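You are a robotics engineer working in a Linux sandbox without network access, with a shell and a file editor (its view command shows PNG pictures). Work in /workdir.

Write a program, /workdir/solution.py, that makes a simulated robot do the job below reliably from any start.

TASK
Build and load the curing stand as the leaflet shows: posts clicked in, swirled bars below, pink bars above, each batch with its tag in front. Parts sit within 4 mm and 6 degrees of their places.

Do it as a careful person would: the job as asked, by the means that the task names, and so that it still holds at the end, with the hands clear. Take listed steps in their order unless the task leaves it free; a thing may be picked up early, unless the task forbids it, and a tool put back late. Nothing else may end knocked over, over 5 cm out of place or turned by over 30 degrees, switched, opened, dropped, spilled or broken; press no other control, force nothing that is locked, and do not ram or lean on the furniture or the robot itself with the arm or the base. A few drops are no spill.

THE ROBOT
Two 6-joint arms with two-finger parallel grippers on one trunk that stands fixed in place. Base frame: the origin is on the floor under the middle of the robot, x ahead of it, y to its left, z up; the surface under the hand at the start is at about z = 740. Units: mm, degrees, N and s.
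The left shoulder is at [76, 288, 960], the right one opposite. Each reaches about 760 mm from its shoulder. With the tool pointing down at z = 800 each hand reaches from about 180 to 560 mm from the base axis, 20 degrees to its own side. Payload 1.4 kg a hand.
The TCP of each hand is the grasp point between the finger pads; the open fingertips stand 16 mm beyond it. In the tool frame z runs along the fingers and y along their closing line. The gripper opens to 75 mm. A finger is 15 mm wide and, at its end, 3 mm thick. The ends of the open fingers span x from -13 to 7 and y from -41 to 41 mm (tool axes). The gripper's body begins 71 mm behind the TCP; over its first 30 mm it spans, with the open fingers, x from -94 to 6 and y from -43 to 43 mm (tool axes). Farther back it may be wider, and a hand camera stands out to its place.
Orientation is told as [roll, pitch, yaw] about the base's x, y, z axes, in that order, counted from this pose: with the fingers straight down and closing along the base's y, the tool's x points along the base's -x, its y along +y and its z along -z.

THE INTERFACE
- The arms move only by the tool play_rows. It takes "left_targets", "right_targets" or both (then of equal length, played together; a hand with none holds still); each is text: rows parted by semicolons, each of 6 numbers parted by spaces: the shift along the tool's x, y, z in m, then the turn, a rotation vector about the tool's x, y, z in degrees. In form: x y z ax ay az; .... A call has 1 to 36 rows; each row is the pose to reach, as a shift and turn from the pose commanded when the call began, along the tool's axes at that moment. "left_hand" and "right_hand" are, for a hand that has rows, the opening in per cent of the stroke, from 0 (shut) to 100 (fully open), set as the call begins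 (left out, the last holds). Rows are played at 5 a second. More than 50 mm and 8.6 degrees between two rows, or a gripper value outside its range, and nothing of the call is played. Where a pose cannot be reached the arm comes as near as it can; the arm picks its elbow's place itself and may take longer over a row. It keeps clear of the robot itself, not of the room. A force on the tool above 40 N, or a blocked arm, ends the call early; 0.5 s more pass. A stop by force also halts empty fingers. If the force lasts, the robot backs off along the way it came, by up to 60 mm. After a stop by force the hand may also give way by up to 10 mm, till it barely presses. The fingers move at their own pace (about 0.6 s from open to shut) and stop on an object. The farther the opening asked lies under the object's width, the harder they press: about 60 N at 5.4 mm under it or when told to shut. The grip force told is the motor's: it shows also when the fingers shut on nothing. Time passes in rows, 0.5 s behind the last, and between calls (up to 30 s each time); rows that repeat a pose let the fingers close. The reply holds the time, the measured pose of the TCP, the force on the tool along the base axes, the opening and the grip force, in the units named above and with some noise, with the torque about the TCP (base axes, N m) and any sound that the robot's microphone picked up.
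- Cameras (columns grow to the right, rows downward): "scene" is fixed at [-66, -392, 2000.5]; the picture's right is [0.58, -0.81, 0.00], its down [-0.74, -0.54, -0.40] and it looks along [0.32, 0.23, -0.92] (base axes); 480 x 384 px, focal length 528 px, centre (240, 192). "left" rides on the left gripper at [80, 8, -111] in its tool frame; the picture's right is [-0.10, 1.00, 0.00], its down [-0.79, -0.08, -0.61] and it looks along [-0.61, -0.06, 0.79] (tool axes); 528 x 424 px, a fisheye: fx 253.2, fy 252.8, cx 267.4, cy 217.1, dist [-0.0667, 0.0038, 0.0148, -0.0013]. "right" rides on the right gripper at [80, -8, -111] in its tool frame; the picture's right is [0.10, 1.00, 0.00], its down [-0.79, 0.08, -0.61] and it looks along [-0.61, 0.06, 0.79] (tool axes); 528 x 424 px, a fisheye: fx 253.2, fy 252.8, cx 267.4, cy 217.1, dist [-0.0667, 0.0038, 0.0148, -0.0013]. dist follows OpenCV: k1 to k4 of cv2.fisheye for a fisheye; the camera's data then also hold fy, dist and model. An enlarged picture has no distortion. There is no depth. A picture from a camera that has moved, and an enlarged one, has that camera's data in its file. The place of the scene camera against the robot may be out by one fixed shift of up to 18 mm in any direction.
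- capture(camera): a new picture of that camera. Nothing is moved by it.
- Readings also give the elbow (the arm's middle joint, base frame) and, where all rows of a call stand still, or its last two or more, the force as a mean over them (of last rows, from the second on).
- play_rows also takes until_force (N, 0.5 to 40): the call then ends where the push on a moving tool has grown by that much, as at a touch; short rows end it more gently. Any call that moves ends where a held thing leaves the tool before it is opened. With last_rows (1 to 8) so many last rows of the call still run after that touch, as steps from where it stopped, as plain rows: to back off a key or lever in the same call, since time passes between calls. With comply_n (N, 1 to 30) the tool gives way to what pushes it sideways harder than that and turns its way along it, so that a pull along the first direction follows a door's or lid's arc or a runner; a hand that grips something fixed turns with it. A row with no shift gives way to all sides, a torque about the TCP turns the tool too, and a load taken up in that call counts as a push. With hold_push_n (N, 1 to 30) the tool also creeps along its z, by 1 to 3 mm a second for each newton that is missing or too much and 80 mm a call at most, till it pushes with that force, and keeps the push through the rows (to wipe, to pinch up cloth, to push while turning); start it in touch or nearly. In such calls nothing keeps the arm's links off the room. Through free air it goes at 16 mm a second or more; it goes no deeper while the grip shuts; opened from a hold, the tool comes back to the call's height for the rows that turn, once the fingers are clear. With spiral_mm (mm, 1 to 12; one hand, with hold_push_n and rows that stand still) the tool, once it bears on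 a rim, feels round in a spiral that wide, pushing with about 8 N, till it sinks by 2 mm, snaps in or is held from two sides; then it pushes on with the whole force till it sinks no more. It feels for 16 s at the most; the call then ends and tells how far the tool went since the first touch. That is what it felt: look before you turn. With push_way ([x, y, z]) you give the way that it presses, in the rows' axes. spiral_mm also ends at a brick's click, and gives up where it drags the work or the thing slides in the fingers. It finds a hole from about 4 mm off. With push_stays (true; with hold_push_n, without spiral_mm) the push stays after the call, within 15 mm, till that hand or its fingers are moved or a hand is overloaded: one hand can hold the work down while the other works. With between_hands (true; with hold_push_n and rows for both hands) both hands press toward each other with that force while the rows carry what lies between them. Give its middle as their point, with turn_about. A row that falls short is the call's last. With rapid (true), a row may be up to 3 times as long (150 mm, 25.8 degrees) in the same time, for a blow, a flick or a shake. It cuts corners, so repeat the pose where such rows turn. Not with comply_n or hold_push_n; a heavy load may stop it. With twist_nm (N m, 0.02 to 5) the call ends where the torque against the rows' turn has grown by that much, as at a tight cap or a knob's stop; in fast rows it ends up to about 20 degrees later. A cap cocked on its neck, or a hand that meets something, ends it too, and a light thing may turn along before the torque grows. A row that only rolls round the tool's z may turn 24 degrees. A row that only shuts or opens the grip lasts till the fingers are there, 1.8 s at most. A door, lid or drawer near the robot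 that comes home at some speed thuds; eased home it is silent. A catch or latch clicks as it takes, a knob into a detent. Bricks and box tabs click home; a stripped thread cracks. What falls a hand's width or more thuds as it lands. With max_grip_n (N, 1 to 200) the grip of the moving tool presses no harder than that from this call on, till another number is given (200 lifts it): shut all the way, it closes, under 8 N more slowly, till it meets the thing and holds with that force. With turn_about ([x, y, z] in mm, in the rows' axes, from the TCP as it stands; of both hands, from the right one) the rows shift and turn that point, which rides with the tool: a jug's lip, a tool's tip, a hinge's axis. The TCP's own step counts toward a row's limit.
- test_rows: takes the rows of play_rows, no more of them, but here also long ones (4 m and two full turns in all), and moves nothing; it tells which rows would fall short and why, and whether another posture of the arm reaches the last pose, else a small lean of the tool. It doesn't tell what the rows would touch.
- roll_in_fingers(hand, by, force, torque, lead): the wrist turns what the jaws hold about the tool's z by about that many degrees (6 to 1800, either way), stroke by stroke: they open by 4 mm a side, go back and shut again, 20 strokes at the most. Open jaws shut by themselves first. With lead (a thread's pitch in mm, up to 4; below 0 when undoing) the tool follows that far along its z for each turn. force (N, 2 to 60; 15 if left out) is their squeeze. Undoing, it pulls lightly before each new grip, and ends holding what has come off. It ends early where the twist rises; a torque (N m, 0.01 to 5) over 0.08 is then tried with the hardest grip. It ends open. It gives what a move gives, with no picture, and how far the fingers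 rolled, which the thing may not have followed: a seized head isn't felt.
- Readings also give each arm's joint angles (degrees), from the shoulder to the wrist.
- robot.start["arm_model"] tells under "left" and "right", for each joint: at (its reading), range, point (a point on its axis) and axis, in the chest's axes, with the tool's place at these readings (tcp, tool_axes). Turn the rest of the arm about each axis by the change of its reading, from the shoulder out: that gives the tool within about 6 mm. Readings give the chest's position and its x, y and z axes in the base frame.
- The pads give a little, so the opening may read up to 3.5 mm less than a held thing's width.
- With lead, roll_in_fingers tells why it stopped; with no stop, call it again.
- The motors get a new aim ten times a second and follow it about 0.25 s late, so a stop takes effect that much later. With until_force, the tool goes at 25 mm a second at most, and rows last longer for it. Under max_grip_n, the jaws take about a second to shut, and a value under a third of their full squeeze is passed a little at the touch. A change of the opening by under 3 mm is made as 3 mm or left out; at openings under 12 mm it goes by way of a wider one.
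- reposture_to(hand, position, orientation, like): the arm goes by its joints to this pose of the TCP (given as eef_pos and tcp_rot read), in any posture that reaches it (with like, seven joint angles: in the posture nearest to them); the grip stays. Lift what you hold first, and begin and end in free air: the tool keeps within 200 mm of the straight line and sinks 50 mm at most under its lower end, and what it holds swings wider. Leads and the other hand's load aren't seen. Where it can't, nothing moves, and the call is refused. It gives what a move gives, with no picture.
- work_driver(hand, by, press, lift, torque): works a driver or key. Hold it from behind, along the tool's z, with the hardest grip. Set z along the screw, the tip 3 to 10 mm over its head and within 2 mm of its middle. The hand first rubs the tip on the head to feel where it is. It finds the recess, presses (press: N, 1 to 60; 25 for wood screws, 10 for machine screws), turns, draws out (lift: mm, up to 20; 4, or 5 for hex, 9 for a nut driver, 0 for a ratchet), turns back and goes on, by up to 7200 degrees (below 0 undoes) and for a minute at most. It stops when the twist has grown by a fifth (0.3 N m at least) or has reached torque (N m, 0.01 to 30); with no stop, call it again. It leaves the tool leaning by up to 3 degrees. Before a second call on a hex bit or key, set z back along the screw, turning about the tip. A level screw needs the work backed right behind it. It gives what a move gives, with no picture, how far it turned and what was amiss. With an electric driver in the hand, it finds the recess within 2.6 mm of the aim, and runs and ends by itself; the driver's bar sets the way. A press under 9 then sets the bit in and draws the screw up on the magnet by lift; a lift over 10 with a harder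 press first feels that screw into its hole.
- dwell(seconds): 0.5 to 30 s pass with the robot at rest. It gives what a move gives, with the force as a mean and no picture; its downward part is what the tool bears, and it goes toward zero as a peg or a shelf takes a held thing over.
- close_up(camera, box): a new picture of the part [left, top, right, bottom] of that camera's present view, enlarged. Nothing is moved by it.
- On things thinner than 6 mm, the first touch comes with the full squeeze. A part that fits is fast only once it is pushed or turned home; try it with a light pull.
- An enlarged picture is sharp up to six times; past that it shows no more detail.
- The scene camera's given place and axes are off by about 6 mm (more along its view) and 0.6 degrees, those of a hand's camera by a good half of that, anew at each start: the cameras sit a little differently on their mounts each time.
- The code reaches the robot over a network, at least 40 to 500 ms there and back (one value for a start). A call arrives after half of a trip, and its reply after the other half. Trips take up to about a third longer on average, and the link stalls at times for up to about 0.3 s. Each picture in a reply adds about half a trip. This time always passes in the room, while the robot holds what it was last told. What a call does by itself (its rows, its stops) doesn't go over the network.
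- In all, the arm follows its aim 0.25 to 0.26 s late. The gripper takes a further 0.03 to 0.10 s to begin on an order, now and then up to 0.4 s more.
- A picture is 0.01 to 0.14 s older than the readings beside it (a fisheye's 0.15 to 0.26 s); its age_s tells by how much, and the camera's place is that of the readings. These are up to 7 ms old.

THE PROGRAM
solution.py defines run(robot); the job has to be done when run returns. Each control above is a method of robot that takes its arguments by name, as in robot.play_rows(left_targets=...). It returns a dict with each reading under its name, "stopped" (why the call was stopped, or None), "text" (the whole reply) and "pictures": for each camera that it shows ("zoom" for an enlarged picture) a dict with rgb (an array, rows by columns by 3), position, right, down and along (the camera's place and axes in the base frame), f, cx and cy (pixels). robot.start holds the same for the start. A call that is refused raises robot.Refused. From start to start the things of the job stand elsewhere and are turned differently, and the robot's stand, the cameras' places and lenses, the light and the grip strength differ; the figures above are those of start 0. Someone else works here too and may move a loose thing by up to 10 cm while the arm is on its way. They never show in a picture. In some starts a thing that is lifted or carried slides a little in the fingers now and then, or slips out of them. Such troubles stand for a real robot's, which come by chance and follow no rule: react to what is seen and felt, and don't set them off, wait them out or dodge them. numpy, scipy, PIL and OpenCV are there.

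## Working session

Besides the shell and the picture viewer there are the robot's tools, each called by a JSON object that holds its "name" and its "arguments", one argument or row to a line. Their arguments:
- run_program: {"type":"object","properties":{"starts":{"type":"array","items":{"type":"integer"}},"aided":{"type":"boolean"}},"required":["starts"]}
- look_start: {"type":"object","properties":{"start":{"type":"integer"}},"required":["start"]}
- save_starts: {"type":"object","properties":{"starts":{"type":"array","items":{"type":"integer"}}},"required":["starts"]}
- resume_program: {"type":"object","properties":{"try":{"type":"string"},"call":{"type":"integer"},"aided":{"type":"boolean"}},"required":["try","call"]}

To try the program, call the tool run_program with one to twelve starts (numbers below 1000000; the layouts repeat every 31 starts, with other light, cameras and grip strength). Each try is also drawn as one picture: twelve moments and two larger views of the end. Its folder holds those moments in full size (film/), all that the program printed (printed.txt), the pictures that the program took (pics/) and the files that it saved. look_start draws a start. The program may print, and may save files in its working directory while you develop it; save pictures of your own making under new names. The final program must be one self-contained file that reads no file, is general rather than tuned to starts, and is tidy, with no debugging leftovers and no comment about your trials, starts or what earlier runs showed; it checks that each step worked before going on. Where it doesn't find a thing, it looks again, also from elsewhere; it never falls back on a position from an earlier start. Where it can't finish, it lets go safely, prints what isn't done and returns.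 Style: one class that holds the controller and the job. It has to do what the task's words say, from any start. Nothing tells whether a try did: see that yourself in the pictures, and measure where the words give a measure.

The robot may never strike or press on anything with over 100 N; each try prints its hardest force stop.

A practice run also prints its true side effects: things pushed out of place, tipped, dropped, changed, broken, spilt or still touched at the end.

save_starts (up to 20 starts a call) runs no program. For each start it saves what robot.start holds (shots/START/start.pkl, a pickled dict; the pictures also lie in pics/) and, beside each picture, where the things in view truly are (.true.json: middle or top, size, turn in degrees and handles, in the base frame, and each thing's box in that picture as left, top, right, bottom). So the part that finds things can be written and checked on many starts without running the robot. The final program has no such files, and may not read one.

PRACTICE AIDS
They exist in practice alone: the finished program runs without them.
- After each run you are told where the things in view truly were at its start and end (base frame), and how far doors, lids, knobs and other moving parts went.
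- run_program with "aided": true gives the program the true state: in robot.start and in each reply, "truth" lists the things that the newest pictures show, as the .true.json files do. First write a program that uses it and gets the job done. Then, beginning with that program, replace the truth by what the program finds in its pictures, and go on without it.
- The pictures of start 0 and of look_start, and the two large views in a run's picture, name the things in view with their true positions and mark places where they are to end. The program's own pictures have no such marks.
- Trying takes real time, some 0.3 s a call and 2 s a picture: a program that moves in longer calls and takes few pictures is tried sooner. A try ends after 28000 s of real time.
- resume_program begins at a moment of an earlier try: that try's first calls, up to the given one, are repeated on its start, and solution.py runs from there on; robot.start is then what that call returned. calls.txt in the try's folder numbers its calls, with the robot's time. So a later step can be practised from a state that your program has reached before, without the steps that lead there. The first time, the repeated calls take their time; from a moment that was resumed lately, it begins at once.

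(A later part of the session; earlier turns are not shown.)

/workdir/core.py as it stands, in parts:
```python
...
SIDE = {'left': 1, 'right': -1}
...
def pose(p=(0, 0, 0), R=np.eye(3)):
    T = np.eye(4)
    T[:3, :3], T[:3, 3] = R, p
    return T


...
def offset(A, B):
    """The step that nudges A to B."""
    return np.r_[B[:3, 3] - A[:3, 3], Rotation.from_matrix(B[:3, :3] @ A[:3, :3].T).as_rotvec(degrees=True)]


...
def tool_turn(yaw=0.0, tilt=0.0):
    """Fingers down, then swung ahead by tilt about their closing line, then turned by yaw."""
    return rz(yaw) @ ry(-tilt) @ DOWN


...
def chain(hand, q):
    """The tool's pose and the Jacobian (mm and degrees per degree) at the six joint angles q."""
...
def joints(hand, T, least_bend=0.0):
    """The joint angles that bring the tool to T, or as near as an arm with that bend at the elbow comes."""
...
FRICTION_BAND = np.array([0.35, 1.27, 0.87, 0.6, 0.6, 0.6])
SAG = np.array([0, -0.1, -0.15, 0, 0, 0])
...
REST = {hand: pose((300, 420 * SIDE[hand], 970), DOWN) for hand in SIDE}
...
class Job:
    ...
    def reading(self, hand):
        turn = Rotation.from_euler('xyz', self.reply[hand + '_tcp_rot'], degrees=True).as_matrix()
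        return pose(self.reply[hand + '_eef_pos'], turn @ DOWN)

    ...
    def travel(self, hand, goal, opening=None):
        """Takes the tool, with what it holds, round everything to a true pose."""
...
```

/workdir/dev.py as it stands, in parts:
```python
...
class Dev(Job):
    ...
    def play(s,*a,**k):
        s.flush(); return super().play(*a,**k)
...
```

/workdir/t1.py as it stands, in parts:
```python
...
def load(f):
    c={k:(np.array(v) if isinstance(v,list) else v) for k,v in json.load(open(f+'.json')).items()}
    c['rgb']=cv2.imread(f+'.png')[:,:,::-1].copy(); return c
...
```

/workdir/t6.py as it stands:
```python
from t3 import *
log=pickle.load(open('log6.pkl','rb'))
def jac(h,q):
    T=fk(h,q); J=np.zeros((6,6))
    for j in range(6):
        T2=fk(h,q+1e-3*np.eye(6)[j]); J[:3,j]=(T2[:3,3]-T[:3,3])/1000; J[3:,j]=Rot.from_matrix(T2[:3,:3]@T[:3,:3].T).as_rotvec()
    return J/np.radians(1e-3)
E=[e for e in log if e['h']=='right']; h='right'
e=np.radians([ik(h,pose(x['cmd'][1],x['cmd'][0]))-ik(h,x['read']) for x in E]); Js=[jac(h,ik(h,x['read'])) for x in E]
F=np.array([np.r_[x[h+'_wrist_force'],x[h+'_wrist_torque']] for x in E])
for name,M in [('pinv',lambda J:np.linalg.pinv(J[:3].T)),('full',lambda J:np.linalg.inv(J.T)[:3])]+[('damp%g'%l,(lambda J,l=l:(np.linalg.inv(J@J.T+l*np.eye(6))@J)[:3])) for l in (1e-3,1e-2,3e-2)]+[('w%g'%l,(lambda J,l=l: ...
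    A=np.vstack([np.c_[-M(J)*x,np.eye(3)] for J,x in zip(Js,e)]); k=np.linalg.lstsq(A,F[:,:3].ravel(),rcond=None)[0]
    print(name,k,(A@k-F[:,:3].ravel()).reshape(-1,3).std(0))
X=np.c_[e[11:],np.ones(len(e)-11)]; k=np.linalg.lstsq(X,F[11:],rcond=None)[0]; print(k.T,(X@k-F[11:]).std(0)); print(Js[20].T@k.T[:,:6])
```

```bash
cd /workdir && ls log6.pkl && timeout 100 python t6.py 2>&1 | tail -24; timeout 100 python t5.py 2>&1 | tail -12; head -c 2500 runs/007_start0/log.txt
```

```text
log6.pkl
pinv [ 75.49  36.28 202.96  23.85  17.46  22.38   0.53   0.17  -0.32] [1.89 0.97 1.17]
full [53.57 48.78 49.68  1.54 -9.88  3.88  0.35 -0.01  0.06] [1.   0.68 0.55]
damp0.001 [54.35 50.37 52.46  2.04 -9.79  4.16  0.34 -0.02  0.05] [1.01 0.68 0.54]
damp0.01 [61.51 62.48 77.38  6.78 -9.87  6.31  0.32 -0.03 -0.02] [1.06 0.68 0.57]
damp0.03 [ 77.42  83.2  132.86  15.12 -12.83  10.04   0.32  -0.02  -0.08] [1.16 0.7  0.71]
w0.1 [54.36 53.4  66.83 10.24  6.07  6.28  0.37 -0.04 -0.03] [1.04 0.67 0.58]
w1 [ 58.72  47.5  142.07  26.25  39.57  27.67   0.49   0.16  -0.2 ] [1.56 0.85 0.89]
w10 [ 70.98  38.02 194.05  24.78  20.01  34.9    0.53   0.18  -0.31] [1.85 0.96 1.11]
[[ -96.07 -137.15  226.59  -19.24  200.73 -102.47   -0.86]
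 [-101.39  -62.35  151.9    14.63   89.79   29.92   -0.52]
 [  75.43  100.63   72.29  -11.41   39.51   36.47   -0.37]
 [   6.6     0.14   -0.06    2.47   -5.8     6.3    -0.01]
 [   0.44    0.29    0.37   -5.1     4.77   -1.45   -0.04]
 [  -7.86   -0.06   -0.48   -0.18   -2.09  -11.34    0.03]] [0.69 0.49 0.49 0.02 0.02 0.02]
[[ -26.69    2.24   13.04    8.42   -5.97   17.46]
 [ -11.54  -15.43  -66.84    0.19  -40.43   -6.35]
 [  28.41   32.37 -116.01    0.85  -83.1    16.12]
 [  28.71   35.86  -66.62   -2.96  -47.23   14.5 ]
 [  -3.69    1.11    5.54    3.52   -5.15   14.66]
 [  -4.67    2.75   -7.08   -1.51   -4.49  -13.82]]
left 0 [32.5   0.05] 0.391 -0.22 0.46
left 1 [-43.29  -0.01] 0.721 -0.98 1.41
left 2 [131.4   -0.15] 0.688 -1.73 0.66
left 3 [-40.28  -1.7 ] 1.346 -1.15 1.01
left 4 [-3.49  0.02] 0.12 -0.69 0.84
left 5 [13.27  0.21] 0.218 -1.04 0.76
right 0 [54.7   0.05] 0.224 -0.55 0.44
right 1 [-13.39  -0.18] 0.814 -1.66 1.37
right 2 [132.91   0.14] 0.663 -1.39 0.95
right 3 [-96.12  -0.33] 0.934 -0.88 0.94
right 4 [-0.24  0.08] 0.159 -0.98 0.87
right 5 [15.01 -0.04] 0.124 -0.65 0.83
go [300. 330. 960.] err [-0.5 -0.5  0.4] dq [ 41.65 -20.16  24.64  -3.99   0.52 -40.95] qerr [-0.2  -0.24  0.14 -0.02  0.19  0.2 ] e [ 0.53 -0.96  0.81 -0.73  0.41 -0.75] [6.5, -1.0, 2.0]
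go [ 400. -200.  860.] err [ 0.4  0.3 -1.2] dq [ -0.32  20.1    1.96 -21.91  -0.58   0.12] qerr [-0.01  0.26 -0.1  -0.08  0.12  0.11] e [-0.32  0.94 -0.85 -0.67 -0.72  0.44] [-8.7, -1.6, -0.2]
go [ 400. -200.  860.] err [-3.9 -1.2 -2.3] dq [ 0.01 -0.26  0.1   0.08 -0.12 -0.11] qerr [-0.03  0.09  0.57  0.17  0.01  0.03] e [-0.17 -1.29  0.38  0.58 -0.61 -0.58] [8.4, 3.1, -0.8]
go [ 400.09 -200.09  860.45] err [ 0.21 -0.11 -0.85] dq [ 0.01 -0.11 -0.64 -0.07 -0.01 -0.01] qerr [-0.02  0.1   0.05 -0.15 -0.    0.02] e [-0.15 -1.3  -1.   -0.6  -0.36 -0.35] [-1.3, 0.2, -4.1]
go [ 400.21 -201.07  860.72] err [-0.21 -0.63 -0.92] dq [-0.12 -0.15 -0.04  0.18  0.    0.12] qerr [-0.11  0.17 -0.01  0.03  0.05  0.01] e [-0.22 -1.37 -0.56  0.72 -0.41  0.54] [2.4, 1.4, -2.6]
go [ 406.52 -195.26  856.48] err [-1.72 -0.74 -1.48] dq [ 0.69  1.74 -2.02  0.09 -0.05 -0.59] qerr [ 0.03  0.15  0.19  0.12 -0.19 -0.13] e [ 0.3   1.05 -1.14  0.63 -0.41 -0.42] [-7.6, -3.6, -0.7]
go [ 399.11 -200.44  860.03] err [-0.21  0.44 -1.83] dq [-0.47 -2.2   2.22 -0.49  0.19  0.57] qerr [ 0.09  0.13  0.24 -0.37  0.    0.11] e [-0.42 -1.33  0.71 -0.38  0.6   0.44] [7.1, 4.0, -0.8]
go [ 395.35 -200.44  857.51] err [-0.95  1.24 -2.41] dq [ 0.05 -0.69  1.26 -0.57  0.   -0.25] qerr [ 0.23  0.36  0.07 -0.12 -0.02 -0.13] e [ 0.1  -1.56  0.88 -0.63  0.38 -0.42] [9.1, 2.5, -1.4]
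go [ 396.34 -202.72  858.42] err [-1.14 -0.58 -0.22] dq [-0.59 -0.35 -0.31  0.34  0.02  0.49] qerr [-0.01  0.25 -0.25  0.53 -0.07  0.01] e [-0.32 -1.45 -0.7   0.22  0.43  0.54] [0.0, 0.8, -2.8]
go [ 400.29 -199.27  859.91] err [-1.89 -0.43 -0.31] dq [ 0.35  0.61 -1.48  0.33  0.07 -0.35] qerr [-0.03 -0.11  0.31  0.09  0.08 -0.07] e [ 0.36  1.31 -1.26  0.66  0.52 -0.48] [-8.1, -2.4, -1.1]
go [ 402.73 -201.33  860.7 ] err [-0.73 -0.87 -0.7 ] dq [-0.34  0.44 -1.03  0.29 -0.08  0.44] qerr [-0.    0.29 -0.22  0.39 -0.19  0.1 ] e [-0.33  0.91 -0.73  0.36 -0.41  0.45] [-8.5, -2.3, -0.3]
go [ 404.52 -199.53  856.28] err [-1.42  0.83 -2.08] dq [ 0.19  0.49  0.03 -0.98  0.19 -0.29] qerr [ 0.16  0.3   0.1   0.02  0.   -0.16] e [ 0.17  0.9  -0.67 -0.77  0.6  -0.39] [-6.5, -2.5, -0.2]
go [ 399.35 -200.32  860.15] err [-2.65 -1.58 -2.25] dq [-0.09 -1.68  1.17  0.1  -0.    0.09] qerr [-0.15  0.31  0.2   0.31  0.01 -0.05] e [-0.18 -1.51  0.75  0.44  0.35  0.6 ] [6
```

```bash
cd /workdir && cat > exp1.py <<'EOF'
from dev import *
def experiment(robot):
    j=Dev(robot); D=[]; rng=np.random.default_rng(1)
    def rec(h,tag,Q):
        r=j.reply; D.append(dict(h=h,tag=tag,Q=np.array(Q),q=joints(h,j.reading(h)),qa=np.array(r[h+'_joint angles']) if h+'_joint angles' in r else None,F=np.r_[r[h+'_wrist_force'],r[h+'_wrist_torque']],t=r['t'],T=j.reading(h)))
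    def cmd(h,tag,Q):
        j.play(h,[chain(h,q)[0] for q in Q]); rec(h,tag,Q)
    sw=FRICTION_BAND*[1,1,-1,-1,1,1]
    def dith(q,a,b,n,half): return [q+sw*s*(-1)**(k//half) for k,s in enumerate(np.linspace(a,b,n))]+[q,q]
    for h in SIDE: j.travel(h,REST[h])
    for h,p,tilt in (('left',(410,-50,900),10),('left',(300,200,900),20),('right',(410,-200,900),10),('right',(330,120,900),10)):
        T=pose(p,tool_turn(0,tilt)); j.travel(h,T); q0=joints(h,T)+SAG
        cmd(h,('start',),dith(q0,2.2,.3,34,2))
        for e in np.r_[np.arange(.5,2.01,.125),np.arange(.25,-2.01,-.125)]: cmd(h,('stair',e),[q0+sw*e])
        for s in (2,5,10):
            j.reply=j.robot.dwell(seconds=s); rec(h,('dwell',s),[q0-2*sw])
        sg=1
        for n in (1,2,3):
            for a in (1.1,1.3,1.6,2.2):
                for _ in range(2):
                    q=joints(h,j.reading(h))+SAG; sg=-sg
                    cmd(h,('pulse',n,a,sg),[q+sw*a*sg]*n+[q])
        for rep in range(3):
            for v in ((1.35,.6,18,2),(2.0,.6,34,2),(3.0,.8,34,1),(1.7,.7,33,3)):
                cmd(h,('kick',),[q0+sw*rng.uniform(-2.5,2.5,6)]*2)
                cmd(h,('dither',)+v,dith(q0,*v))
    pickle.dump(D,open('D.pkl','wb'))
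    print([k for k in j.reply])
EOF
cat > solution.py <<'EOF'
import sys
sys.path.insert(0,'/workdir')
from exp1 import *
def run(robot):
    experiment(robot)
EOF
```

```text
(no output)
```

{"name": "run_program", "arguments": {
  "starts": [0]
}}

```text
start 0: the program ran to its end; ended at 796 s after 353 calls; force stops 0; side effects: none; picture: runs/023_start0/film.png
truly, at the start (base frame, mm): bottom slatted shelf middle [408.0, -118.0, 748.0], turned -92.0 degrees; green-ended shelf middle [243.0, -127.0, 748.0], turned -93.0 degrees; swirled soap bar middle [209.0, 144.0, 770.0], turned -111.0 degrees; swirled soap bar middle [273.0, 133.0, 770.0], turned -90.0 degrees; swirled soap bar middle [337.0, 144.0, 770.0], turned -81.0 degrees; swirled soap bar middle [403.0, 133.0, 770.0], turned -92.0 degrees; swirled soap bar middle [458.0, 150.0, 770.0], turned -94.0 degrees; swirled soap bar middle [528.0, 144.0, 770.0], turned -86.0 degrees; batch tag middle [538.0, 32.0, 764.0], turned -94.0 degrees; rose clay soap bar middle [210.0, -376.0, 770.0], turned -106.0 degrees; rose clay soap bar middle [267.0, -377.0, 770.0], turned -90.0 degrees; rose clay soap bar middle [330.0, -396.0, 770.0], turned -94.0 degrees; rose clay soap bar middle [389.0, -393.0, 770.0], turned -95.0 degrees; rose clay soap bar middle [450.0, -371.0, 770.0], turned -70.0 degrees; rose clay soap bar middle [523.0, -404.0, 770.0], turned -102.0 degrees; batch tag middle [520.0, -238.0, 764.0], turned -94.0 degrees
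truly, at the end (base frame, mm): bottom slatted shelf middle [408.0, -118.0, 748.0], turned -92.0 degrees; green-ended shelf middle [243.0, -127.0, 748.0], turned -93.0 degrees; swirled soap bar middle [209.0, 144.0, 770.0], turned -111.0 degrees; swirled soap bar middle [273.0, 133.0, 770.0], turned -90.0 degrees; swirled soap bar middle [337.0, 144.0, 770.0], turned -81.0 degrees; swirled soap bar middle [403.0, 133.0, 770.0], turned -92.0 degrees; swirled soap bar middle [458.0, 150.0, 770.0], turned -94.0 degrees; swirled soap bar middle [528.0, 144.0, 770.0], turned -86.0 degrees; batch tag middle [538.0, 32.0, 764.0], turned -94.0 degrees; rose clay soap bar middle [210.0, -376.0, 770.0], turned -106.0 degrees; rose clay soap bar middle [267.0, -377.0, 770.0], turned -90.0 degrees; rose clay soap bar middle [330.0, -396.0, 770.0], turned -94.0 degrees; rose clay soap bar middle [389.0, -393.0, 770.0], turned -95.0 degrees; rose clay soap bar middle [450.0, -371.0, 770.0], turned -70.0 degrees; rose clay soap bar middle [523.0, -404.0, 770.0], turned -102.0 degrees; batch tag middle [520.0, -238.0, 764.0], turned -94.0 degrees
['stopped', 'text', 't', 'left_eef_pos', 'left_tcp_rot', 'left_wrist_force', 'left_wrist_torque', 'left_opening', 'left_grip_force', 'left_joint angles', 'left_elbow', 'right_eef_pos', 'right_tcp_rot', 'right_wrist_force', 'right_wrist_torque', 'right_opening', 'right_grip_force', 'right_joint angles', 'right_elbow', "right joints allow a turn about the tool's z of", 'chest position', 'chest axes', 'pictures']
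```

```bash
cd /workdir && cat > an1.py <<'EOF'
import pickle,numpy as np,matplotlib
matplotlib.use('Agg')
import matplotlib.pyplot as plt
EOF
python an1.py 2>&1 | tail -1; cat > an1.py <<'EOF'
import pickle,numpy as np
from core import *
np.set_printoptions(precision=2,suppress=True,linewidth=200)
D=pickle.load(open('runs/023_start0/D.pkl','rb'))
st=[i for i,d in enumerate(D) if d['tag'][0]=='start']+[len(D)]
print(D[0]['qa'],D[0]['q'],D[0]['T'][:3,3])
for a,b in list(zip(st,st[1:]))[:1]:
    q0=D[a]['Q'][-1]; print('q0',q0)
    for d in D[a:a+36]:
        print(d['tag'][0][:2],'%.1f'%d['t'],d['Q'][-1]-q0,'q',d['q']-q0,'e',d['Q'][-1]-d['q'],'F',d['F'][:3])
EOF
python an1.py | sed -e 's/\([ [-]\)0\.\([0-9]\)/\1.\2/g' -e 's/  */ /g'
```

```text
ModuleNotFoundError: No module named 'matplotlib'
[43.9 61.2 0. 29.8 82.2 96.7 43.4] [-43.87 61.36 29.6 82.29 6.7 43.39] [409.1 -50.3 897.7]
q0 [-43.84 60.38 30.59 81.53 6.91 43.4 ]
st 21.4 [0. 0. 0. 0. 0. 0.] q [-.03 .97 -.99 .77 -.21 -.01] e [ .03 -.97 .99 -.77 .21 .01] F [-2.7 2.2 -2.2]
st 22.3 [ .17 .63 -.43 -.3 .3 .3 ] q [ .08 1.22 -1.52 .97 -.14 -.03] e [ .1 -.58 1.08 -1.27 .44 .33] F [-3.6 3.7 -2. ]
st 23.2 [ .22 .79 -.54 -.38 .38 .38] q [ .09 .51 -1.2 .32 -.07 .04] e [ .13 .28 .66 -.69 .45 .34] F [ 2.8 -4.1 1.8]
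st 24.1 [ .26 .95 -.65 -.45 .45 .45] q [ .09 .77 -.6 .37 -.13 .05] e [ .17 .18 -.05 -.82 .58 .4 ] F [-.7 .1 -.5]
st 25.0 [ .31 1.11 -.76 -.53 .53 .52] q [ .11 .66 -.34 .08 -.14 .01] e [ .19 .45 -.42 -.6 .66 .52] F [-2. 2. 0.]
st 25.9 [ .35 1.27 -.87 -.6 .6 .6 ] q [ .13 1.11 -1.24 .53 -.13 .09] e [ .22 .16 .37 -1.13 .73 .51] F [-4.9 4.4 -.1]
st 26.8 [ .39 1.43 -.98 -.67 .67 .67] q [ .14 1.37 -1.73 .76 -.13 .08] e [ .26 .06 .75 -1.44 .8 .59] F [-4.9 5.3 -1.3]
st 27.7 [ .44 1.59 -1.09 -.75 .75 .75] q [ .12 1.35 -1.67 .72 .16 .1 ] e [ .32 .24 .58 -1.47 .59 .65] F [-5.6 5.1 -1.3]
st 28.6 [ .48 1.75 -1.2 -.83 .83 .83] q [ .15 .79 -.6 -.08 .3 .13] e [ .33 .95 -.6 -.75 .53 .69] F [-3.7 4.5 -.1]
st 29.5 [ .52 1.91 -1.3 -.9 .9 .9 ] q [ .14 1.47 -1.93 .51 .37 .14] e [ .39 .44 .63 -1.41 .53 .76] F [-5. 4.3 -.5]
st 30.4 [ .57 2.06 -1.41 -.97 .97 .98] q [ .17 1.51 -2.02 .48 .29 .1 ] e [ .4 .55 .61 -1.46 .68 .88] F [-6.9 5.5 -.6]
st 31.2 [ .61 2.22 -1.52 -1.05 1.05 1.05] q [ .21 1.25 -1.46 -.04 .35 .51] e [ .4 .97 -.06 -1.01 .7 .54] F [-4.9 4.3 .8]
st 32.1 [ .66 2.38 -1.63 -1.12 1.12 1.12] q [ .29 1.34 -1.63 -.1 .35 .52] e [ .36 1.04 0. -1.03 .78 .61] F [-5.3 4.2 .2]
st 33.0 [ .7 2.54 -1.74 -1.2 1.2 1.2 ] q [ .36 1.26 -1.48 -.31 .35 .53] e [ .34 1.28 -.26 -.89 .85 .67] F [-6.3 3.8 .2]
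st 33.9 [ .09 .32 -.22 -.15 .15 .15] q [ .15 .89 -.79 -.58 .27 .45] e [-.07 -.57 .57 .43 -.12 -.3 ] F [-2.4 2.3 -2. ]
st 34.8 [ .04 .16 -.11 -.08 .08 .08] q [ .16 .47 .01 -.75 .19 .37] e [-.11 -.31 -.11 .67 -.11 -.3 ] F [-.8 1.4 -.8]
st 35.7 [0. 0. 0. 0. 0. 0.] q [ .16 -.05 .95 -1.24 .11 .36] e [-.16 .05 -.95 1.24 -.11 -.36] F [ 5.3 -5.1 .8]
st 36.6 [-.04 -.16 .11 .08 -.08 -.08] q [ .11 .31 .34 -.84 .12 .43] e [-.15 -.47 -.23 .92 -.2 -.5 ] F [ 5.4 -4. .6]
st 37.5 [-.09 -.32 .22 .15 -.15 -.15] q [ .1 .16 .63 -.99 .11 .34] e [-.19 -.48 -.41 1.14 -.26 -.49] F [ 6.4 -5. 2.4]
st 38.4 [-.13 -.48 .33 .22 -.22 -.23] q [ .07 -.32 1.6 -1.57 .03 .26] e [-.2 -.16 -1.27 1.79 -.25 -.49] F [ 7.6 -6. 1.5]
st 39.3 [-.17 -.63 .43 .3 -.3 -.3 ] q [ .06 -.25 1.46 -1.48 .03 .27] e [-.23 -.38 -1.02 1.78 -.33 -.57] F [ 6.2 -5.9 .8]
st 40.3 [-.22 -.79 .54 .38 -.38 -.38] q [ .07 .25 .38 -.15 -.05 .16] e [-.29 -1.04 .16 .52 -.33 -.53] F [ .4 .7 -2.1]
st 41.2 [-.26 -.95 .65 .45 -.45 -.45] q [ .06 .38 .11 .07 -.12 .17] e [-.32 -1.33 .54 .38 -.33 -.62] F [ 2.1 -2.1 -.8]
st 42.2 [-.31 -1.11 .76 .53 -.53 -.52] q [ .05 -.09 1. -.43 -.05 .18] e [-.35 -1.02 -.24 .96 -.48 -.71] F [ 4.4 -3.6 -.8]
st 43.1 [-.35 -1.27 .87 .6 -.6 -.6 ] q [ .07 -.11 1.06 -.43 -.3 -.14] e [-.42 -1.16 -.19 1.03 -.3 -.46] F [ 6.1 -4.9 -.2]
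st 44.0 [-.39 -1.43 .98 .67 -.67 -.67] q [ .02 -.16 1.09 -.42 -.31 -.28] e [-.41 -1.27 -.11 1.1 -.36 -.39] F [ 7.1 -5.7 .5]
st 44.9 [-.44 -1.59 1.09 .75 -.75 -.75] q [-.06 -.21 1.21 -.42 -.38 -.29] e [-.37 -1.38 -.12 1.17 -.37 -.46] F [ 6.9 -5.2 .9]
st 45.8 [-.48 -1.75 1.2 .83 -.83 -.83] q [-.06 -.34 1.46 -.47 -.45 -.28] e [-.42 -1.41 -.27 1.3 -.37 -.54] F [ 7.6 -7.7 .4]
st 46.7 [-.52 -1.91 1.3 .9 -.9 -.9 ] q [-.09 -.72 1.68 -.45 -.45 -.27] e [-.43 -1.18 -.38 1.35 -.45 -.63] F [ 8.4 -8.9 1.5]
st 47.6 [-.57 -2.06 1.41 .97 -.97 -.98] q [-.18 -.45 1.14 -.11 -.52 -.28] e [-.39 -1.61 .27 1.08 -.45 -.7 ] F [ 9.1 -8.8 -.1]
st 48.5 [-.61 -2.22 1.52 1.05 -1.05 -1.05] q [-.22 -.97 1.67 -.24 -.66 -.25] e [-.39 -1.25 -.15 1.29 -.39 -.8 ] F [10.3 -9.2 1.2]
st 49.4 [-.66 -2.38 1.63 1.12 -1.12 -1.12] q [-.24 -.84 1.35 .33 -.84 -.58] e [-.41 -1.54 .28 .8 -.29 -.54] F [ 6.4 -4.5 .3]
st 50.3 [-.7 -2.54 1.74 1.2 -1.2 -1.2 ] q [-.41 -.67 .93 .92 -.77 -.67] e [-.29 -1.87 .81 .28 -.43 -.53] F [ 5. -3.4 -.8]
dw 53.0 [-.7 -2.54 1.74 1.2 -1.2 -1.2 ] q [-.41 -.55 .65 1.16 -.83 -.67] e [-.29 -1.99 1.09 .04 -.37 -.53] F [ 4.9 -4. -.9]
dw 58.6 [-.7 -2.54 1.74 1.2 -1.2 -1.2 ] q [-.47 -.75 .86 1.07 -.77 -.72] e [-.23 -1.79 .88 .13 -.43 -.48] F [ 3. -3.2 -1. ]
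dw 69.3 [-.7 -2.54 1.74 1.2 -1.2 -1.2 ] q [-.54 -.65 .47 1.29 -.85 -.76] e [-.16 -1.89 1.27 -.09 -.35 -.44] F [ 3.2 -3.2 -.2]
```

```bash
cd /workdir && cat > an1.py <<'EOF'
import pickle,numpy as np,sys
from core import *
np.set_printoptions(precision=2,suppress=True,linewidth=200)
D=pickle.load(open('runs/023_start0/D.pkl','rb'))
st=[i for i,d in enumerate(D) if d['tag'][0]=='start']+[len(D)]
for d in D:
    a=d['qa']; s=SIDE[d['h']]; d['qj']=np.array([-s*a[0],a[1],a[3],a[4],s*(a[5]-90),s*a[6]])
if __name__=='__main__':
  for a,b in list(zip(st,st[1:])):
    print(D[a]['h'],D[a]['qa'],D[a]['qj'],D[a]['q'], np.std([d['qj']-d['q'] for d in D[a:b]],0), np.mean([d['qj']-d['q'] for d in D[a:b]],0))
  for a,b in list(zip(st,st[1:]))[2:3]:
    q0=D[a]['Q'][-1]; print('q0',q0)
    for d in D[a:a+36]:
        print(d['tag'][0][:2],(d['Q'][-1]-q0)[1].round(2),'q',d['qj']-q0,'e',d['Q'][-1]-d['qj'])
EOF
python an1.py | sed -e 's/\([ [-]\)0\.\([0-9]\)/\1.\2/g' -e 's/  */ /g'
```

```text
left [43.9 61.2 0. 29.8 82.2 96.7 43.4] [-43.9 61.2 29.8 82.2 6.7 43.4] [-43.87 61.36 29.6 82.29 6.7 43.39] [.03 .13 .28 .17 .04 .04] [-0. -.01 .02 -.02 0. -.01]
left [ 23.8 -8.2 0. 130.5 39.4 97.7 22.7] [-23.8 -8.2 130.5 39.4 7.7 22.7] [-23.81 -8.23 130.52 39.42 7.71 22.63] [.05 .05 .05 .05 .05 .05] [-.01 -.01 .01 -.01 -0. -0. ]
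right [15.4 22.5 0. 95.1 52.8 92.6 15.1] [ 15.4 22.5 95.1 52.8 -2.6 -15.1] [ 15.32 22.49 95.05 52.79 -2.53 -15.1 ] [.04 .05 .07 .05 .04 .04] [-.01 0. 0. 0. 0. .01]
right [56. 65.2 0. 23.1 86.9 98.3 55.7] [ 56. 65.2 23.1 86.9 -8.3 -55.7] [ 56. 65.22 22.9 86.97 -8.29 -55.7 ] [.03 .29 .6 .33 .04 .04] [ .01 -.09 .18 -.09 -.01 0. ]
q0 [ 15.34 22.27 94.95 52.88 -2.63 -15.12]
st .0 q [ .06 .23 .15 -.08 .03 .02] e [-.06 -.23 -.15 .08 -.03 -.02]
st .64 q [ .16 .23 .15 -.18 .03 .02] e [ .02 .4 -.58 -.12 .27 .28]
st .79 q [ .16 .23 .15 -.18 .03 .02] e [ .06 .56 -.69 -.19 .34 .35]
st .95 q [ .16 .23 .05 -.18 .13 .02] e [ .11 .72 -.7 -.27 .32 .43]
st 1.11 q [ .26 .23 .05 -.18 .13 .02] e [ .05 .88 -.81 -.34 .39 .5 ]
st 1.27 q [ .16 .23 .05 -.18 .23 .22] e [ .19 1.04 -.92 -.42 .37 .38]
st 1.43 q [ .16 .43 -.05 -.18 .33 .32] e [ .24 1. -.93 -.49 .34 .35]
st 1.59 q [ .26 .53 -.15 -.18 .33 .32] e [ .18 1.05 -.94 -.57 .42 .43]
st 1.75 q [ .26 .83 -.25 -.18 .33 .32] e [ .22 .91 -.95 -.64 .49 .5 ]
st 1.91 q [ .26 .83 -.35 -.18 .33 .32] e [ .27 1.07 -.95 -.72 .57 .58]
st 2.06 q [ .26 1.23 -.65 -.28 .53 .42] e [ .31 .83 -.76 -.69 .44 .55]
st 2.22 q [ .26 1.53 -1.05 -.28 .53 .42] e [ .36 .69 -.47 -.77 .52 .63]
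st 2.38 q [ .26 1.63 -1.05 -.28 .63 .42] e [ .4 .75 -.58 -.84 .49 .7 ]
st 2.54 q [ .46 1.63 -1.05 -.58 .73 .42] e [ .24 .91 -.69 -.62 .47 .78]
st .32 q [ .16 1.53 -.85 -.48 .63 .42] e [-.07 -1.22 .63 .33 -.48 -.27]
st .16 q [ .16 1.43 -.75 -.48 .63 .42] e [-.11 -1.27 .64 .41 -.56 -.35]
st .0 q [ .16 1.43 -.75 -.48 .63 .42] e [-.16 -1.43 .75 .48 -.63 -.42]
st -.16 q [ .06 1.23 -.65 -.48 .63 .42] e [-.1 -1.39 .76 .56 -.71 -.5 ]
st -.32 q [ .06 1.03 -.55 -.48 .53 .32] e [-.14 -1.35 .77 .63 -.68 -.47]
st -.48 q [ .06 1.03 -.55 -.38 .53 .22] e [-.19 -1.51 .88 .61 -.76 -.45]
st -.64 q [ .06 .73 -.35 -.28 .53 .32] e [-.23 -1.37 .79 .58 -.83 -.62]
st -.79 q [ .06 .53 -.05 -.28 .53 .32] e [-.28 -1.33 .59 .66 -.91 -.7 ]
st -.95 q [ .06 .33 .05 -.28 .13 .12] e [-.32 -1.29 .6 .73 -.58 -.57]
st -1.11 q [ .06 .23 .05 -.18 .13 .02] e [-.36 -1.34 .71 .71 -.66 -.55]
st -1.27 q [-.04 -.07 .35 -.18 .03 .02] e [-.31 -1.2 .52 .78 -.63 -.62]
st -1.43 q [-.04 -.17 .35 -.18 .03 .02] e [-.35 -1.26 .63 .86 -.71 -.7 ]
st -1.59 q [-.04 -.27 .55 .22 -.07 -.18] e [-.39 -1.32 .54 .53 -.68 -.57]
st -1.75 q [-.04 -.27 .55 .52 -.17 -.48] e [-.44 -1.48 .65 .31 -.66 -.35]
st -1.91 q [-.14 -.37 .55 .62 -.17 -.48] e [-.38 -1.54 .76 .28 -.73 -.42]
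st -2.06 q [-.14 -.97 .85 .62 -.37 -.58] e [-.43 -1.1 .56 .36 -.61 -.4 ]
st -2.22 q [-.14 -.97 .85 .62 -.47 -.58] e [-.47 -1.26 .67 .43 -.58 -.47]
st -2.38 q [-.14 -1.07 .85 .62 -.47 -.58] e [-.51 -1.31 .78 .51 -.66 -.55]
st -2.54 q [-.14 -1.17 .95 .62 -.47 -.58] e [-.56 -1.37 .79 .58 -.73 -.62]
dw -2.54 q [-.24 -1.17 .95 .72 -.47 -.58] e [-.46 -1.37 .79 .48 -.73 -.62]
dw -2.54 q [-.24 -1.37 1.05 .72 -.47 -.68] e [-.46 -1.17 .69 .48 -.73 -.52]
dw -2.54 q [-.34 -1.47 1.25 .72 -.47 -.68] e [-.36 -1.07 .49 .48 -.73 -.52]
```

```bash
cd /workdir && cat > an2.py <<'EOF'
from an1 import *
for a,b in list(zip(st,st[1:])):
    q0=D[a]['Q'][-1]; T0=chain(D[a]['h'],q0)[0]; print(D[a]['h'],'q0',q0)
    for d in sorted([d for d in D[a:b] if d['tag'][0]=='dither'],key=lambda d:d['tag']):
        print(d['tag'][1:],d['qj']-q0,offset(T0,d['T'])[:3],d['F'][:3])
a,b=st[2],st[3]
for p,d in zip(D[a:b],D[a+1:b]):
    if d['tag'][0]=='pulse': print(d['tag'][1:],(d['qj']-p['qj'])*d['tag'][3]*[1,1,-1,-1,1,1])
EOF
python an2.py | sed -e 's/\([ [-]\)0\.\([0-9]\)/\1.\2/g' -e 's/  */ /g'
```

```text
left q0 [-43.84 60.38 30.59 81.53 6.91 43.4 ]
(1.35, .6, 18, 2) [-.06 1.02 -1.69 .47 -.21 -.1 ] [ .97 -2.48 -.67] [-1.5 .8 -1.5]
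(1.35, .6, 18, 2) [ .04 .22 .21 -.03 -.21 .2 ] [-.73 .62 -2.57] [-1.2 .7 .3]
(1.35, .6, 18, 2) [-.16 -.18 1.51 -.63 -.21 .2 ] [-2.63 .12 -4.77] [ 3.5 -2.6 .4]
(1.7, .7, 33, 3) [-.06 .12 .51 .07 -.21 -0. ] [-2.23 .62 -3.27] [-1.3 .3 -1.7]
(1.7, .7, 33, 3) [-.06 -.78 1.51 -1.13 -.01 -0. ] [-.63 -.78 -.57] [ 2.9 -3.8 1.3]
(1.7, .7, 33, 3) [-.06 -.18 1.61 -.13 -.11 -0. ] [-4.33 2.42 -5.67] [-1. .7 -.7]
(2.0, .6, 34, 2) [-.06 -.18 1.31 -.63 -.11 -0. ] [-1.73 -.08 -4.27] [ 2.6 -3.3 .4]
(2.0, .6, 34, 2) [-.06 -.18 1.01 -.33 -.11 .1 ] [-1.63 .82 -2.47] [ 1.8 -2.3 .5]
(2.0, .6, 34, 2) [-.06 -.38 1.31 -.53 -.21 .1 ] [-1.63 .72 -2.27] [ 2.1 -1. .5]
(3.0, .8, 34, 1) [-.06 -.38 1.01 -.33 -.21 -0. ] [-2.03 .42 -1.27] [-3.1 2.9 -1.7]
(3.0, .8, 34, 1) [-.06 -.38 1.41 -.03 -.31 -.1 ] [-4.33 1.72 -2.37] [-1.2 1.3 -1.2]
(3.0, .8, 34, 1) [-.06 .02 .41 -.23 .09 .2 ] [-.73 -.18 -1.57] [-4.5 5.5 -2.7]
left q0 [-24.01 -8.13 130.1 39.39 8. 22.72]
(1.35, .6, 18, 2) [ .21 -.17 .4 .11 -.2 .18] [-2.16 1.18 -1.35] [-1.4 1.5 -.5]
(1.35, .6, 18, 2) [ .01 -.07 .4 -.09 -.1 -.02] [-2.06 .48 -1.55] [-1.1 -1.7 .1]
(1.35, .6, 18, 2) [ .21 .13 .3 .01 -.2 .08] [-1.46 .78 -1.75] [ 1. -.7 -.3]
(1.7, .7, 33, 3) [ .01 .13 .4 .11 -.2 -.02] [-2.66 .58 -2.55] [ 1. .6 -.9]
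(1.7, .7, 33, 3) [ .21 .03 .2 .11 -.2 .08] [-1.56 1.18 -1.35] [ 1.3 -.6 .5]
(1.7, .7, 33, 3) [ .01 .13 .2 -.09 -.2 -.02] [-.56 .18 -1.45] [ .7 .1 -2. ]
(2.0, .6, 34, 2) [ .11 -.07 .3 -.09 -.2 -.02] [-1.56 .38 -1.05] [-.9 .9 -.5]
(2.0, .6, 34, 2) [ .21 .03 .4 -.09 -.2 .08] [-1.66 .78 -1.95] [-1.1 -.1 -1.4]
(2.0, .6, 34, 2) [ .01 -.07 .4 -.09 -.2 -.02] [-1.56 .28 -1.45] [-1.5 .1 -1.2]
(3.0, .8, 34, 1) [ .21 .03 .1 .01 -.2 -.12] [-.76 .88 -1.05] [.3 0. .2]
(3.0, .8, 34, 1) [ .11 -.07 .4 .01 -.2 .08] [-2.26 .88 -1.55] [-2.5 -.5 -.9]
(3.0, .8, 34, 1) [ .21 -.17 .2 -.29 -.2 -.02] [.44 .08 .15] [ .3 -.1 -.2]
right q0 [ 15.34 22.27 94.95 52.88 -2.63 -15.12]
(1.35, .6, 18, 2) [ .16 .13 -.05 .12 .03 -.08] [-.87 1.06 -.74] [1.9 1.2 .4]
(1.35, .6, 18, 2) [ .06 .13 -.05 .22 -.07 -.08] [-.87 .06 -.84] [.8 .2 .7]
(1.35, .6, 18, 2) [ .06 .13 .25 .02 .03 -.18] [-1.47 .26 -1.84] [ .9 .3 -.6]
(1.7, .7, 33, 3) [ .06 .43 -.15 .22 -.07 .02] [-.47 .36 -1.64] [2.3 1.2 0. ]
(1.7, .7, 33, 3) [ .06 .33 -.15 .12 -.07 -.08] [-.47 .26 -1.64] [.9 .9 0. ]
(1.7, .7, 33, 3) [ .06 .13 .15 .12 -.07 -.08] [-1.27 -.14 -1.54] [-.4 .4 -1.7]
(2.0, .6, 34, 2) [ .06 .23 .05 .02 .03 -.08] [-.37 .46 -1.24] [ 1.3 1.4 -.1]
(2.0, .6, 34, 2) [ .06 .03 .05 .02 .03 -.08] [-.67 .16 -.84] [ 2.2 .8 -1. ]
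(2.0, .6, 34, 2) [ .06 .03 .15 .02 -.07 .02] [-.87 .16 -.94] [ .5 .6 -.2]
(3.0, .8, 34, 1) [ .16 .13 .35 .02 -.07 -.18] [-2.37 .76 -2.34] [-.9 -.7 -1. ]
(3.0, .8, 34, 1) [ .06 .23 .15 .02 -.07 -.18] [-1.27 .46 -2.54] [ 1.4 .1 -.5]
(3.0, .8, 34, 1) [ .06 .23 .35 .02 -.07 -.18] [-1.97 .06 -2.74] [-.5 -.3 -1.4]
right q0 [ 55.89 64.11 23.24 86.75 -8.27 -55.48]
(1.35, .6, 18, 2) [ .01 .59 -3.14 .05 -.13 .08] [5.09 6.64 8.73] [-3.6 -5.5 -.6]
(1.35, .6, 18, 2) [ .01 .69 -3.14 .05 -.03 -.02] [4.49 7.14 8.13] [-3.9 -5.3 -.8]
(1.35, .6, 18, 2) [ .11 .79 -3.04 .05 -.03 -.02] [3.69 7.24 6.43] [-1. -2.3 -.1]
(1.7, .7, 33, 3) [ .11 .89 -2.94 .05 -.03 -.02] [3.89 6.84 4.83] [-.3 .4 .4]
(1.7, .7, 33, 3) [ .11 1.99 -1.94 .05 -.13 .08] [ 1.79 3.24 -7.97] [-.7 -2.1 -2.1]
(1.7, .7, 33, 3) [ .11 1.49 -4.04 .05 -.13 .08] [4.89 8.74 4.93] [-.4 0. -.6]
(2.0, .6, 34, 2) [ .01 .29 -.34 .05 -.03 -.02] [ .19 .34 -1.27] [.3 1.1 .1]
(2.0, .6, 34, 2) [ .11 1.39 -2.14 .05 .07 -.02] [ 1.99 4.14 -2.97] [-.3 -1. -1.5]
(2.0, .6, 34, 2) [ .11 1.19 -.94 .05 .07 .08] [ .09 1.74 -5.77] [-2.8 -5.3 -3.7]
(3.0, .8, 34, 1) [ .01 .19 -2.54 .05 -.13 -.12] [3.89 6.14 9.73] [-4.6 -7.3 -1. ]
(3.0, .8, 34, 1) [ .01 .29 -.94 .05 -.03 -.12] [1.19 2.24 1.73] [-3.6 -5. -1. ]
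(3.0, .8, 34, 1) [ .11 -.01 -1.54 .05 -.03 -.32] [1.69 4.34 6.43] [-5. -7.5 -1.8]
(1, 1.1, -1) [-.1 -.1 0. -.1 -.1 -0. ]
(1, 1.1, 1) [ 0. 0. -0. -0. 0. 0.]
(1, 1.3, -1) [-.1 -0. 0. 0. -0. .1]
(1, 1.3, 1) [ 0. 0. -0. -0. 0. 0.]
(1, 1.6, -1) [-0. .1 .2 0. -0. .2]
(1, 1.6, 1) [ 0. 0. -0. -0. 0. .1]
(1, 2.2, -1) [-0. .4 .3 .1 .1 .3]
(1, 2.2, 1) [0. .4 .3 .1 .2 .2]
(2, 1.1, -1) [-.1 -0. .1 0. -0. .2]
(2, 1.1, 1) [ 0. 0. .1 -0. .1 .1]
(2, 1.3, -1) [-0. .4 .4 0. .1 .1]
(2, 1.3, 1) [.1 .2 .2 .1 .2 .1]
(2, 1.6, -1) [-0. .6 .5 .1 -0. .2]
(2, 1.6, 1) [ 0. .3 -0. .3 .2 .1]
(2, 2.2, -1) [-0. 1.2 .6 .5 .4 .5]
(2, 2.2, 1) [.2 1.3 .7 .5 .2 .3]
(3, 1.1, -1) [-.2 -0. .1 .4 -0. .1]
(3, 1.1, 1) [ .2 .3 .1 -0. .1 0. ]
(3, 1.3, -1) [-0. .4 .2 0. -0. .1]
(3, 1.3, 1) [ .2 .6 .5 -0. 0. 0. ]
(3, 1.6, -1) [-0. .9 .6 .1 -0. .3]
(3, 1.6, 1) [.2 .6 .3 .4 .2 .1]
(3, 2.2, -1) [-0. 1.5 1. .6 .5 .9]
(3, 2.2, 1) [.3 1.4 .9 .4 .4 .6]
```

```bash
cd /workdir && cat > an3.py <<'EOF'
from an1 import *
sw=np.array([1,1,-1,-1,1,1])
for a,b in list(zip(st,st[1:])):
    q0=D[a]['Q'][-1]; print(D[a]['h'],'q0',q0)
    S=[d for d in D[a:b] if d['tag'][0]=='stair']; e=np.array([d['Q'][-1]-d['qj'] for d in S])*sw
    up=e[6:13]; dn=e[-9:]
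    print(' mean band',(up.mean(0)-dn.mean(0))/2,'mid',(up.mean(0)+dn.mean(0))/2*sw,'max band',(e.max(0)-e.min(0))/2)
    S=[d for d in D[a:b] if d['tag'][:3]==('dither',2.0,.6)]; print(' dither mid',np.mean([q0-d['qj'] for d in S],0))
    S=[d for d in D[a:b] if d['tag'][0]=='stair']
    tau=np.array([ (chain(d['h'],d['qj'])[1]*np.r_[[np.degrees(1)/1000]*3,1,1,1][:,None]).T@d['F'] for d in S]); e=e*sw
    print(' K',[(round(np.polyfit(np.radians(e[:,k]),-tau[:,k],1)[0],1),round(np.corrcoef(e[:,k],-tau[:,k])[0,1],2)) for k in range(6)])
EOF
python an3.py | sed -e 's/np.float64//g' -e 's/\([ [-]\)0\.\([0-9]\)/\1.\2/g' -e 's/  */ /g'
```

```text
left q0 [-43.84 60.38 30.59 81.53 6.91 43.4 ]
 mean band [ .38 1.06 -.15 1.12 .54 .6 ] mid [-.01 -.32 .11 -.07 .16 .06] max band [.45 1.49 .93 1.6 .69 .76]
 dither mid [ .06 .25 -1.21 .5 .14 -.06]
 K [((58.7), (0.76)), ((-23.7), (-.4)), ((-103.5), (-.62)), ((91.7), (0.94)), ((14.3), (0.81)), ((25.9), (0.9))]
left q0 [-24.01 -8.13 130.1 39.39 8. 22.72]
 mean band [.28 .66 .92 .91 .6 .68] mid [-.01 .04 -.21 -.1 .15 -0. ] max band [.37 .89 1.11 1.06 .75 .81]
 dither mid [-.11 .04 -.37 .09 .2 -.02]
 K [((48.3), (0.82)), ((-56.3), (-.93)), ((134.1), (0.98)), ((102.8), (0.94)), ((18.3), (0.85)), ((12.5), (0.94))]
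right q0 [ 15.34 22.27 94.95 52.88 -2.63 -15.12]
 mean band [.35 1.1 .71 .6 .58 .56] mid [-.07 -.21 -.05 -.09 -.09 .04] max band [.48 1.3 .92 .85 .74 .74]
 dither mid [-.06 -.1 -.08 -.02 -0. .05]
 K [((46.5), (0.74)), ((-37.1), (-.94)), ((181.6), (0.97)), ((177.7), (0.97)), ((16.3), (0.86)), ((-6.7), (-.79))]
right q0 [ 55.89 64.11 23.24 86.75 -8.27 -55.48]
 mean band [.34 1.17 .15 .49 .6 .61] mid [-.16 -.4 .43 .11 .05 .11] max band [.41 1.95 1.87 1. .76 .76]
 dither mid [-.08 -.96 1.14 -.05 -.03 -.02]
 K [((37.4), (0.46)), ((4.9), (0.14)), ((19.9), (0.24)), ((95.0), (0.55)), ((9.9), (0.66)), ((-12.1), (-.63))]
```

```bash
cd /workdir
cat > exp1.py <<'EOF'
from dev import *
def experiment(robot):
    j=Dev(robot); D=[]; rng=np.random.default_rng(1)
    def qj(h):
        a=j.reply[h+'_joint angles']; s=SIDE[h]; return np.array([-s*a[0],a[1],a[3],a[4],s*(a[5]-90),s*a[6]])
    def rec(h,tag,Q):
        r=j.reply; D.append(dict(h=h,tag=tag,Q=np.array(Q),q=joints(h,j.reading(h)),qj=qj(h),F=np.r_[r[h+'_wrist_force'],r[h+'_wrist_torque']],t=r['t'],T=j.reading(h)))
    def cmd(h,tag,Q):
        j.play(h,[chain(h,q)[0] for q in Q]); rec(h,tag,Q)
    sg=np.array([1,1,-1,-1,1,1])
    for h in SIDE: j.travel(h,REST[h])
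    for h,p,tilt in (('left',(430,-10,880),15),('left',(330,200,880),20),('right',(430,-200,880),15),('right',(430,20,880),15)):
        T=pose(p,tool_turn(0,tilt)); j.travel(h,T); q0=joints(h,T)+SAG
        E=[]
        for s in (1,-1,1,-1,1):
            a=q0+s*sg*(FRICTION_BAND+1.2); b=joints(h,j.aim[h])
            cmd(h,('cal',s),[b+(a-b)*u for u in (.3,.6,.8,.92,1)]); E.append((a-qj(h))*sg*s)
        band=np.mean(E[1:],0); sw=band*sg; D[-1]['band']=band
        def dith(q,a,b,n,half): return [q+sw*s*(-1)**(k//half) for k,s in enumerate(np.linspace(a,b,n))]+[q,q]
        for a,half in ((2.2,2),(1.5,2),(5.5,1),(4,1),(3,1),(2.2,1)):
            for n in (8,8+half): cmd(h,('amp',a,half,n),dith(q0,a,a,n,half)[:-1])
        for rep in range(4):
            for v in ((2.2,.7,34,2),(5.5,1.3,34,1),(4,1.5,34,1),(2.2,.7,22,2)):
                cmd(h,('kick',),[q0+np.eye(6)[1]*(band[1]+2)*u for u in (.4,.6,.8,1)] if rep==1 else [q0+sw*rng.uniform(-2.5,2.5,6)]*2)
                cmd(h,('dither',)+v,dith(q0,*v))
    pickle.dump(D,open('D.pkl','wb'))
EOF
```

```text
(no output)
```

{"name": "run_program", "arguments": {
  "starts": [0,1]
}}

```text
start 0: the program ran to its end; ended at 1019 s after 251 calls; force stops 0; side effects: none; picture: runs/024_start0/film.png
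truly, at the start (base frame, mm): bottom slatted shelf middle [408.0, -118.0, 748.0], turned -92.0 degrees; green-ended shelf middle [243.0, -127.0, 748.0], turned -93.0 degrees; swirled soap bar middle [209.0, 144.0, 770.0], turned -111.0 degrees; swirled soap bar middle [273.0, 133.0, 770.0], turned -90.0 degrees; swirled soap bar middle [337.0, 144.0, 770.0], turned -81.0 degrees; swirled soap bar middle [403.0, 133.0, 770.0], turned -92.0 degrees; swirled soap bar middle [458.0, 150.0, 770.0], turned -94.0 degrees; swirled soap bar middle [528.0, 144.0, 770.0], turned -86.0 degrees; batch tag middle [538.0, 32.0, 764.0], turned -94.0 degrees; rose clay soap bar middle [210.0, -376.0, 770.0], turned -106.0 degrees; rose clay soap bar middle [267.0, -377.0, 770.0], turned -90.0 degrees; rose clay soap bar middle [330.0, -396.0, 770.0], turned -94.0 degrees; rose clay soap bar middle [389.0, -393.0, 770.0], turned -95.0 degrees; rose clay soap bar middle [450.0, -371.0, 770.0], turned -70.0 degrees; rose clay soap bar middle [523.0, -404.0, 770.0], turned -102.0 degrees; batch tag middle [520.0, -238.0, 764.0], turned -94.0 degrees
truly, at the end (base frame, mm): bottom slatted shelf middle [408.0, -118.0, 748.0], turned -92.0 degrees; green-ended shelf middle [243.0, -127.0, 748.0], turned -93.0 degrees; swirled soap bar middle [209.0, 144.0, 770.0], turned -111.0 degrees; swirled soap bar middle [273.0, 133.0, 770.0], turned -90.0 degrees; swirled soap bar middle [337.0, 144.0, 770.0], turned -81.0 degrees; swirled soap bar middle [403.0, 133.0, 770.0], turned -92.0 degrees; swirled soap bar middle [458.0, 150.0, 770.0], turned -94.0 degrees; swirled soap bar middle [528.0, 144.0, 770.0], turned -86.0 degrees; batch tag middle [538.0, 32.0, 764.0], turned -94.0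 degrees; rose clay soap bar middle [210.0, -376.0, 770.0], turned -106.0 degrees; rose clay soap bar middle [267.0, -377.0, 770.0], turned -90.0 degrees; rose clay soap bar middle [330.0, -396.0, 770.0], turned -94.0 degrees; rose clay soap bar middle [389.0, -393.0, 770.0], turned -95.0 degrees; rose clay soap bar middle [450.0, -371.0, 770.0], turned -70.0 degrees; rose clay soap bar middle [523.0, -404.0, 770.0], turned -102.0 degrees; batch tag middle [520.0, -238.0, 764.0], turned -94.0 degrees

start 1: the program ran to its end; ended at 1056 s after 251 calls; force stops 0; side effects: none; picture: runs/024_start1/film.png
truly, at the start (base frame, mm): bottom slatted shelf middle [462.0, 35.0, 748.0], turned -91.0 degrees; green-ended shelf middle [297.0, 43.0, 748.0], turned -89.0 degrees; swirled soap bar middle [253.0, 281.0, 770.0], turned -87.0 degrees; swirled soap bar middle [304.0, 302.0, 770.0], turned -84.0 degrees; swirled soap bar middle [357.0, 305.0, 770.0], turned -94.0 degrees; swirled soap bar middle [441.0, 302.0, 770.0], turned -87.0 degrees; swirled soap bar middle [513.0, 286.0, 770.0], turned -93.0 degrees; swirled soap bar middle [575.0, 265.0, 770.0], turned -69.0 degrees; batch tag middle [580.0, 168.0, 764.0], turned -89.0 degrees; rose clay soap bar middle [254.0, -215.0, 770.0], turned -79.0 degrees; rose clay soap bar middle [320.0, -257.0, 770.0], turned -110.0 degrees; rose clay soap bar middle [379.0, -214.0, 770.0], turned -92.0 degrees; rose clay soap bar middle [435.0, -237.0, 770.0], turned -80.0 degrees; rose clay soap bar middle [511.0, -218.0, 770.0], turned -85.0 degrees; rose clay soap bar middle [585.0, -241.0, 770.0], turned -98.0 degrees; batch tag middle [585.0, -102.0, 764.0], turned -89.0 degrees
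truly, at the end (base frame, mm): bottom slatted shelf middle [462.0, 35.0, 748.0], turned -91.0 degrees; green-ended shelf middle [297.0, 43.0, 748.0], turned -89.0 degrees; swirled soap bar middle [253.0, 281.0, 770.0], turned -87.0 degrees; swirled soap bar middle [304.0, 302.0, 770.0], turned -84.0 degrees; swirled soap bar middle [357.0, 305.0, 770.0], turned -94.0 degrees; swirled soap bar middle [441.0, 302.0, 770.0], turned -87.0 degrees; swirled soap bar middle [513.0, 286.0, 770.0], turned -93.0 degrees; swirled soap bar middle [575.0, 265.0, 770.0], turned -69.0 degrees; batch tag middle [580.0, 168.0, 764.0], turned -89.0 degrees; rose clay soap bar middle [254.0, -215.0, 770.0], turned -79.0 degrees; rose clay soap bar middle [320.0, -257.0, 770.0], turned -110.0 degrees; rose clay soap bar middle [379.0, -214.0, 770.0], turned -92.0 degrees; rose clay soap bar middle [435.0, -237.0, 770.0], turned -80.0 degrees; rose clay soap bar middle [511.0, -218.0, 770.0], turned -85.0 degrees; rose clay soap bar middle [585.0, -241.0, 770.0], turned -98.0 degrees; batch tag middle [585.0, -102.0, 764.0], turned -89.0 degrees
```

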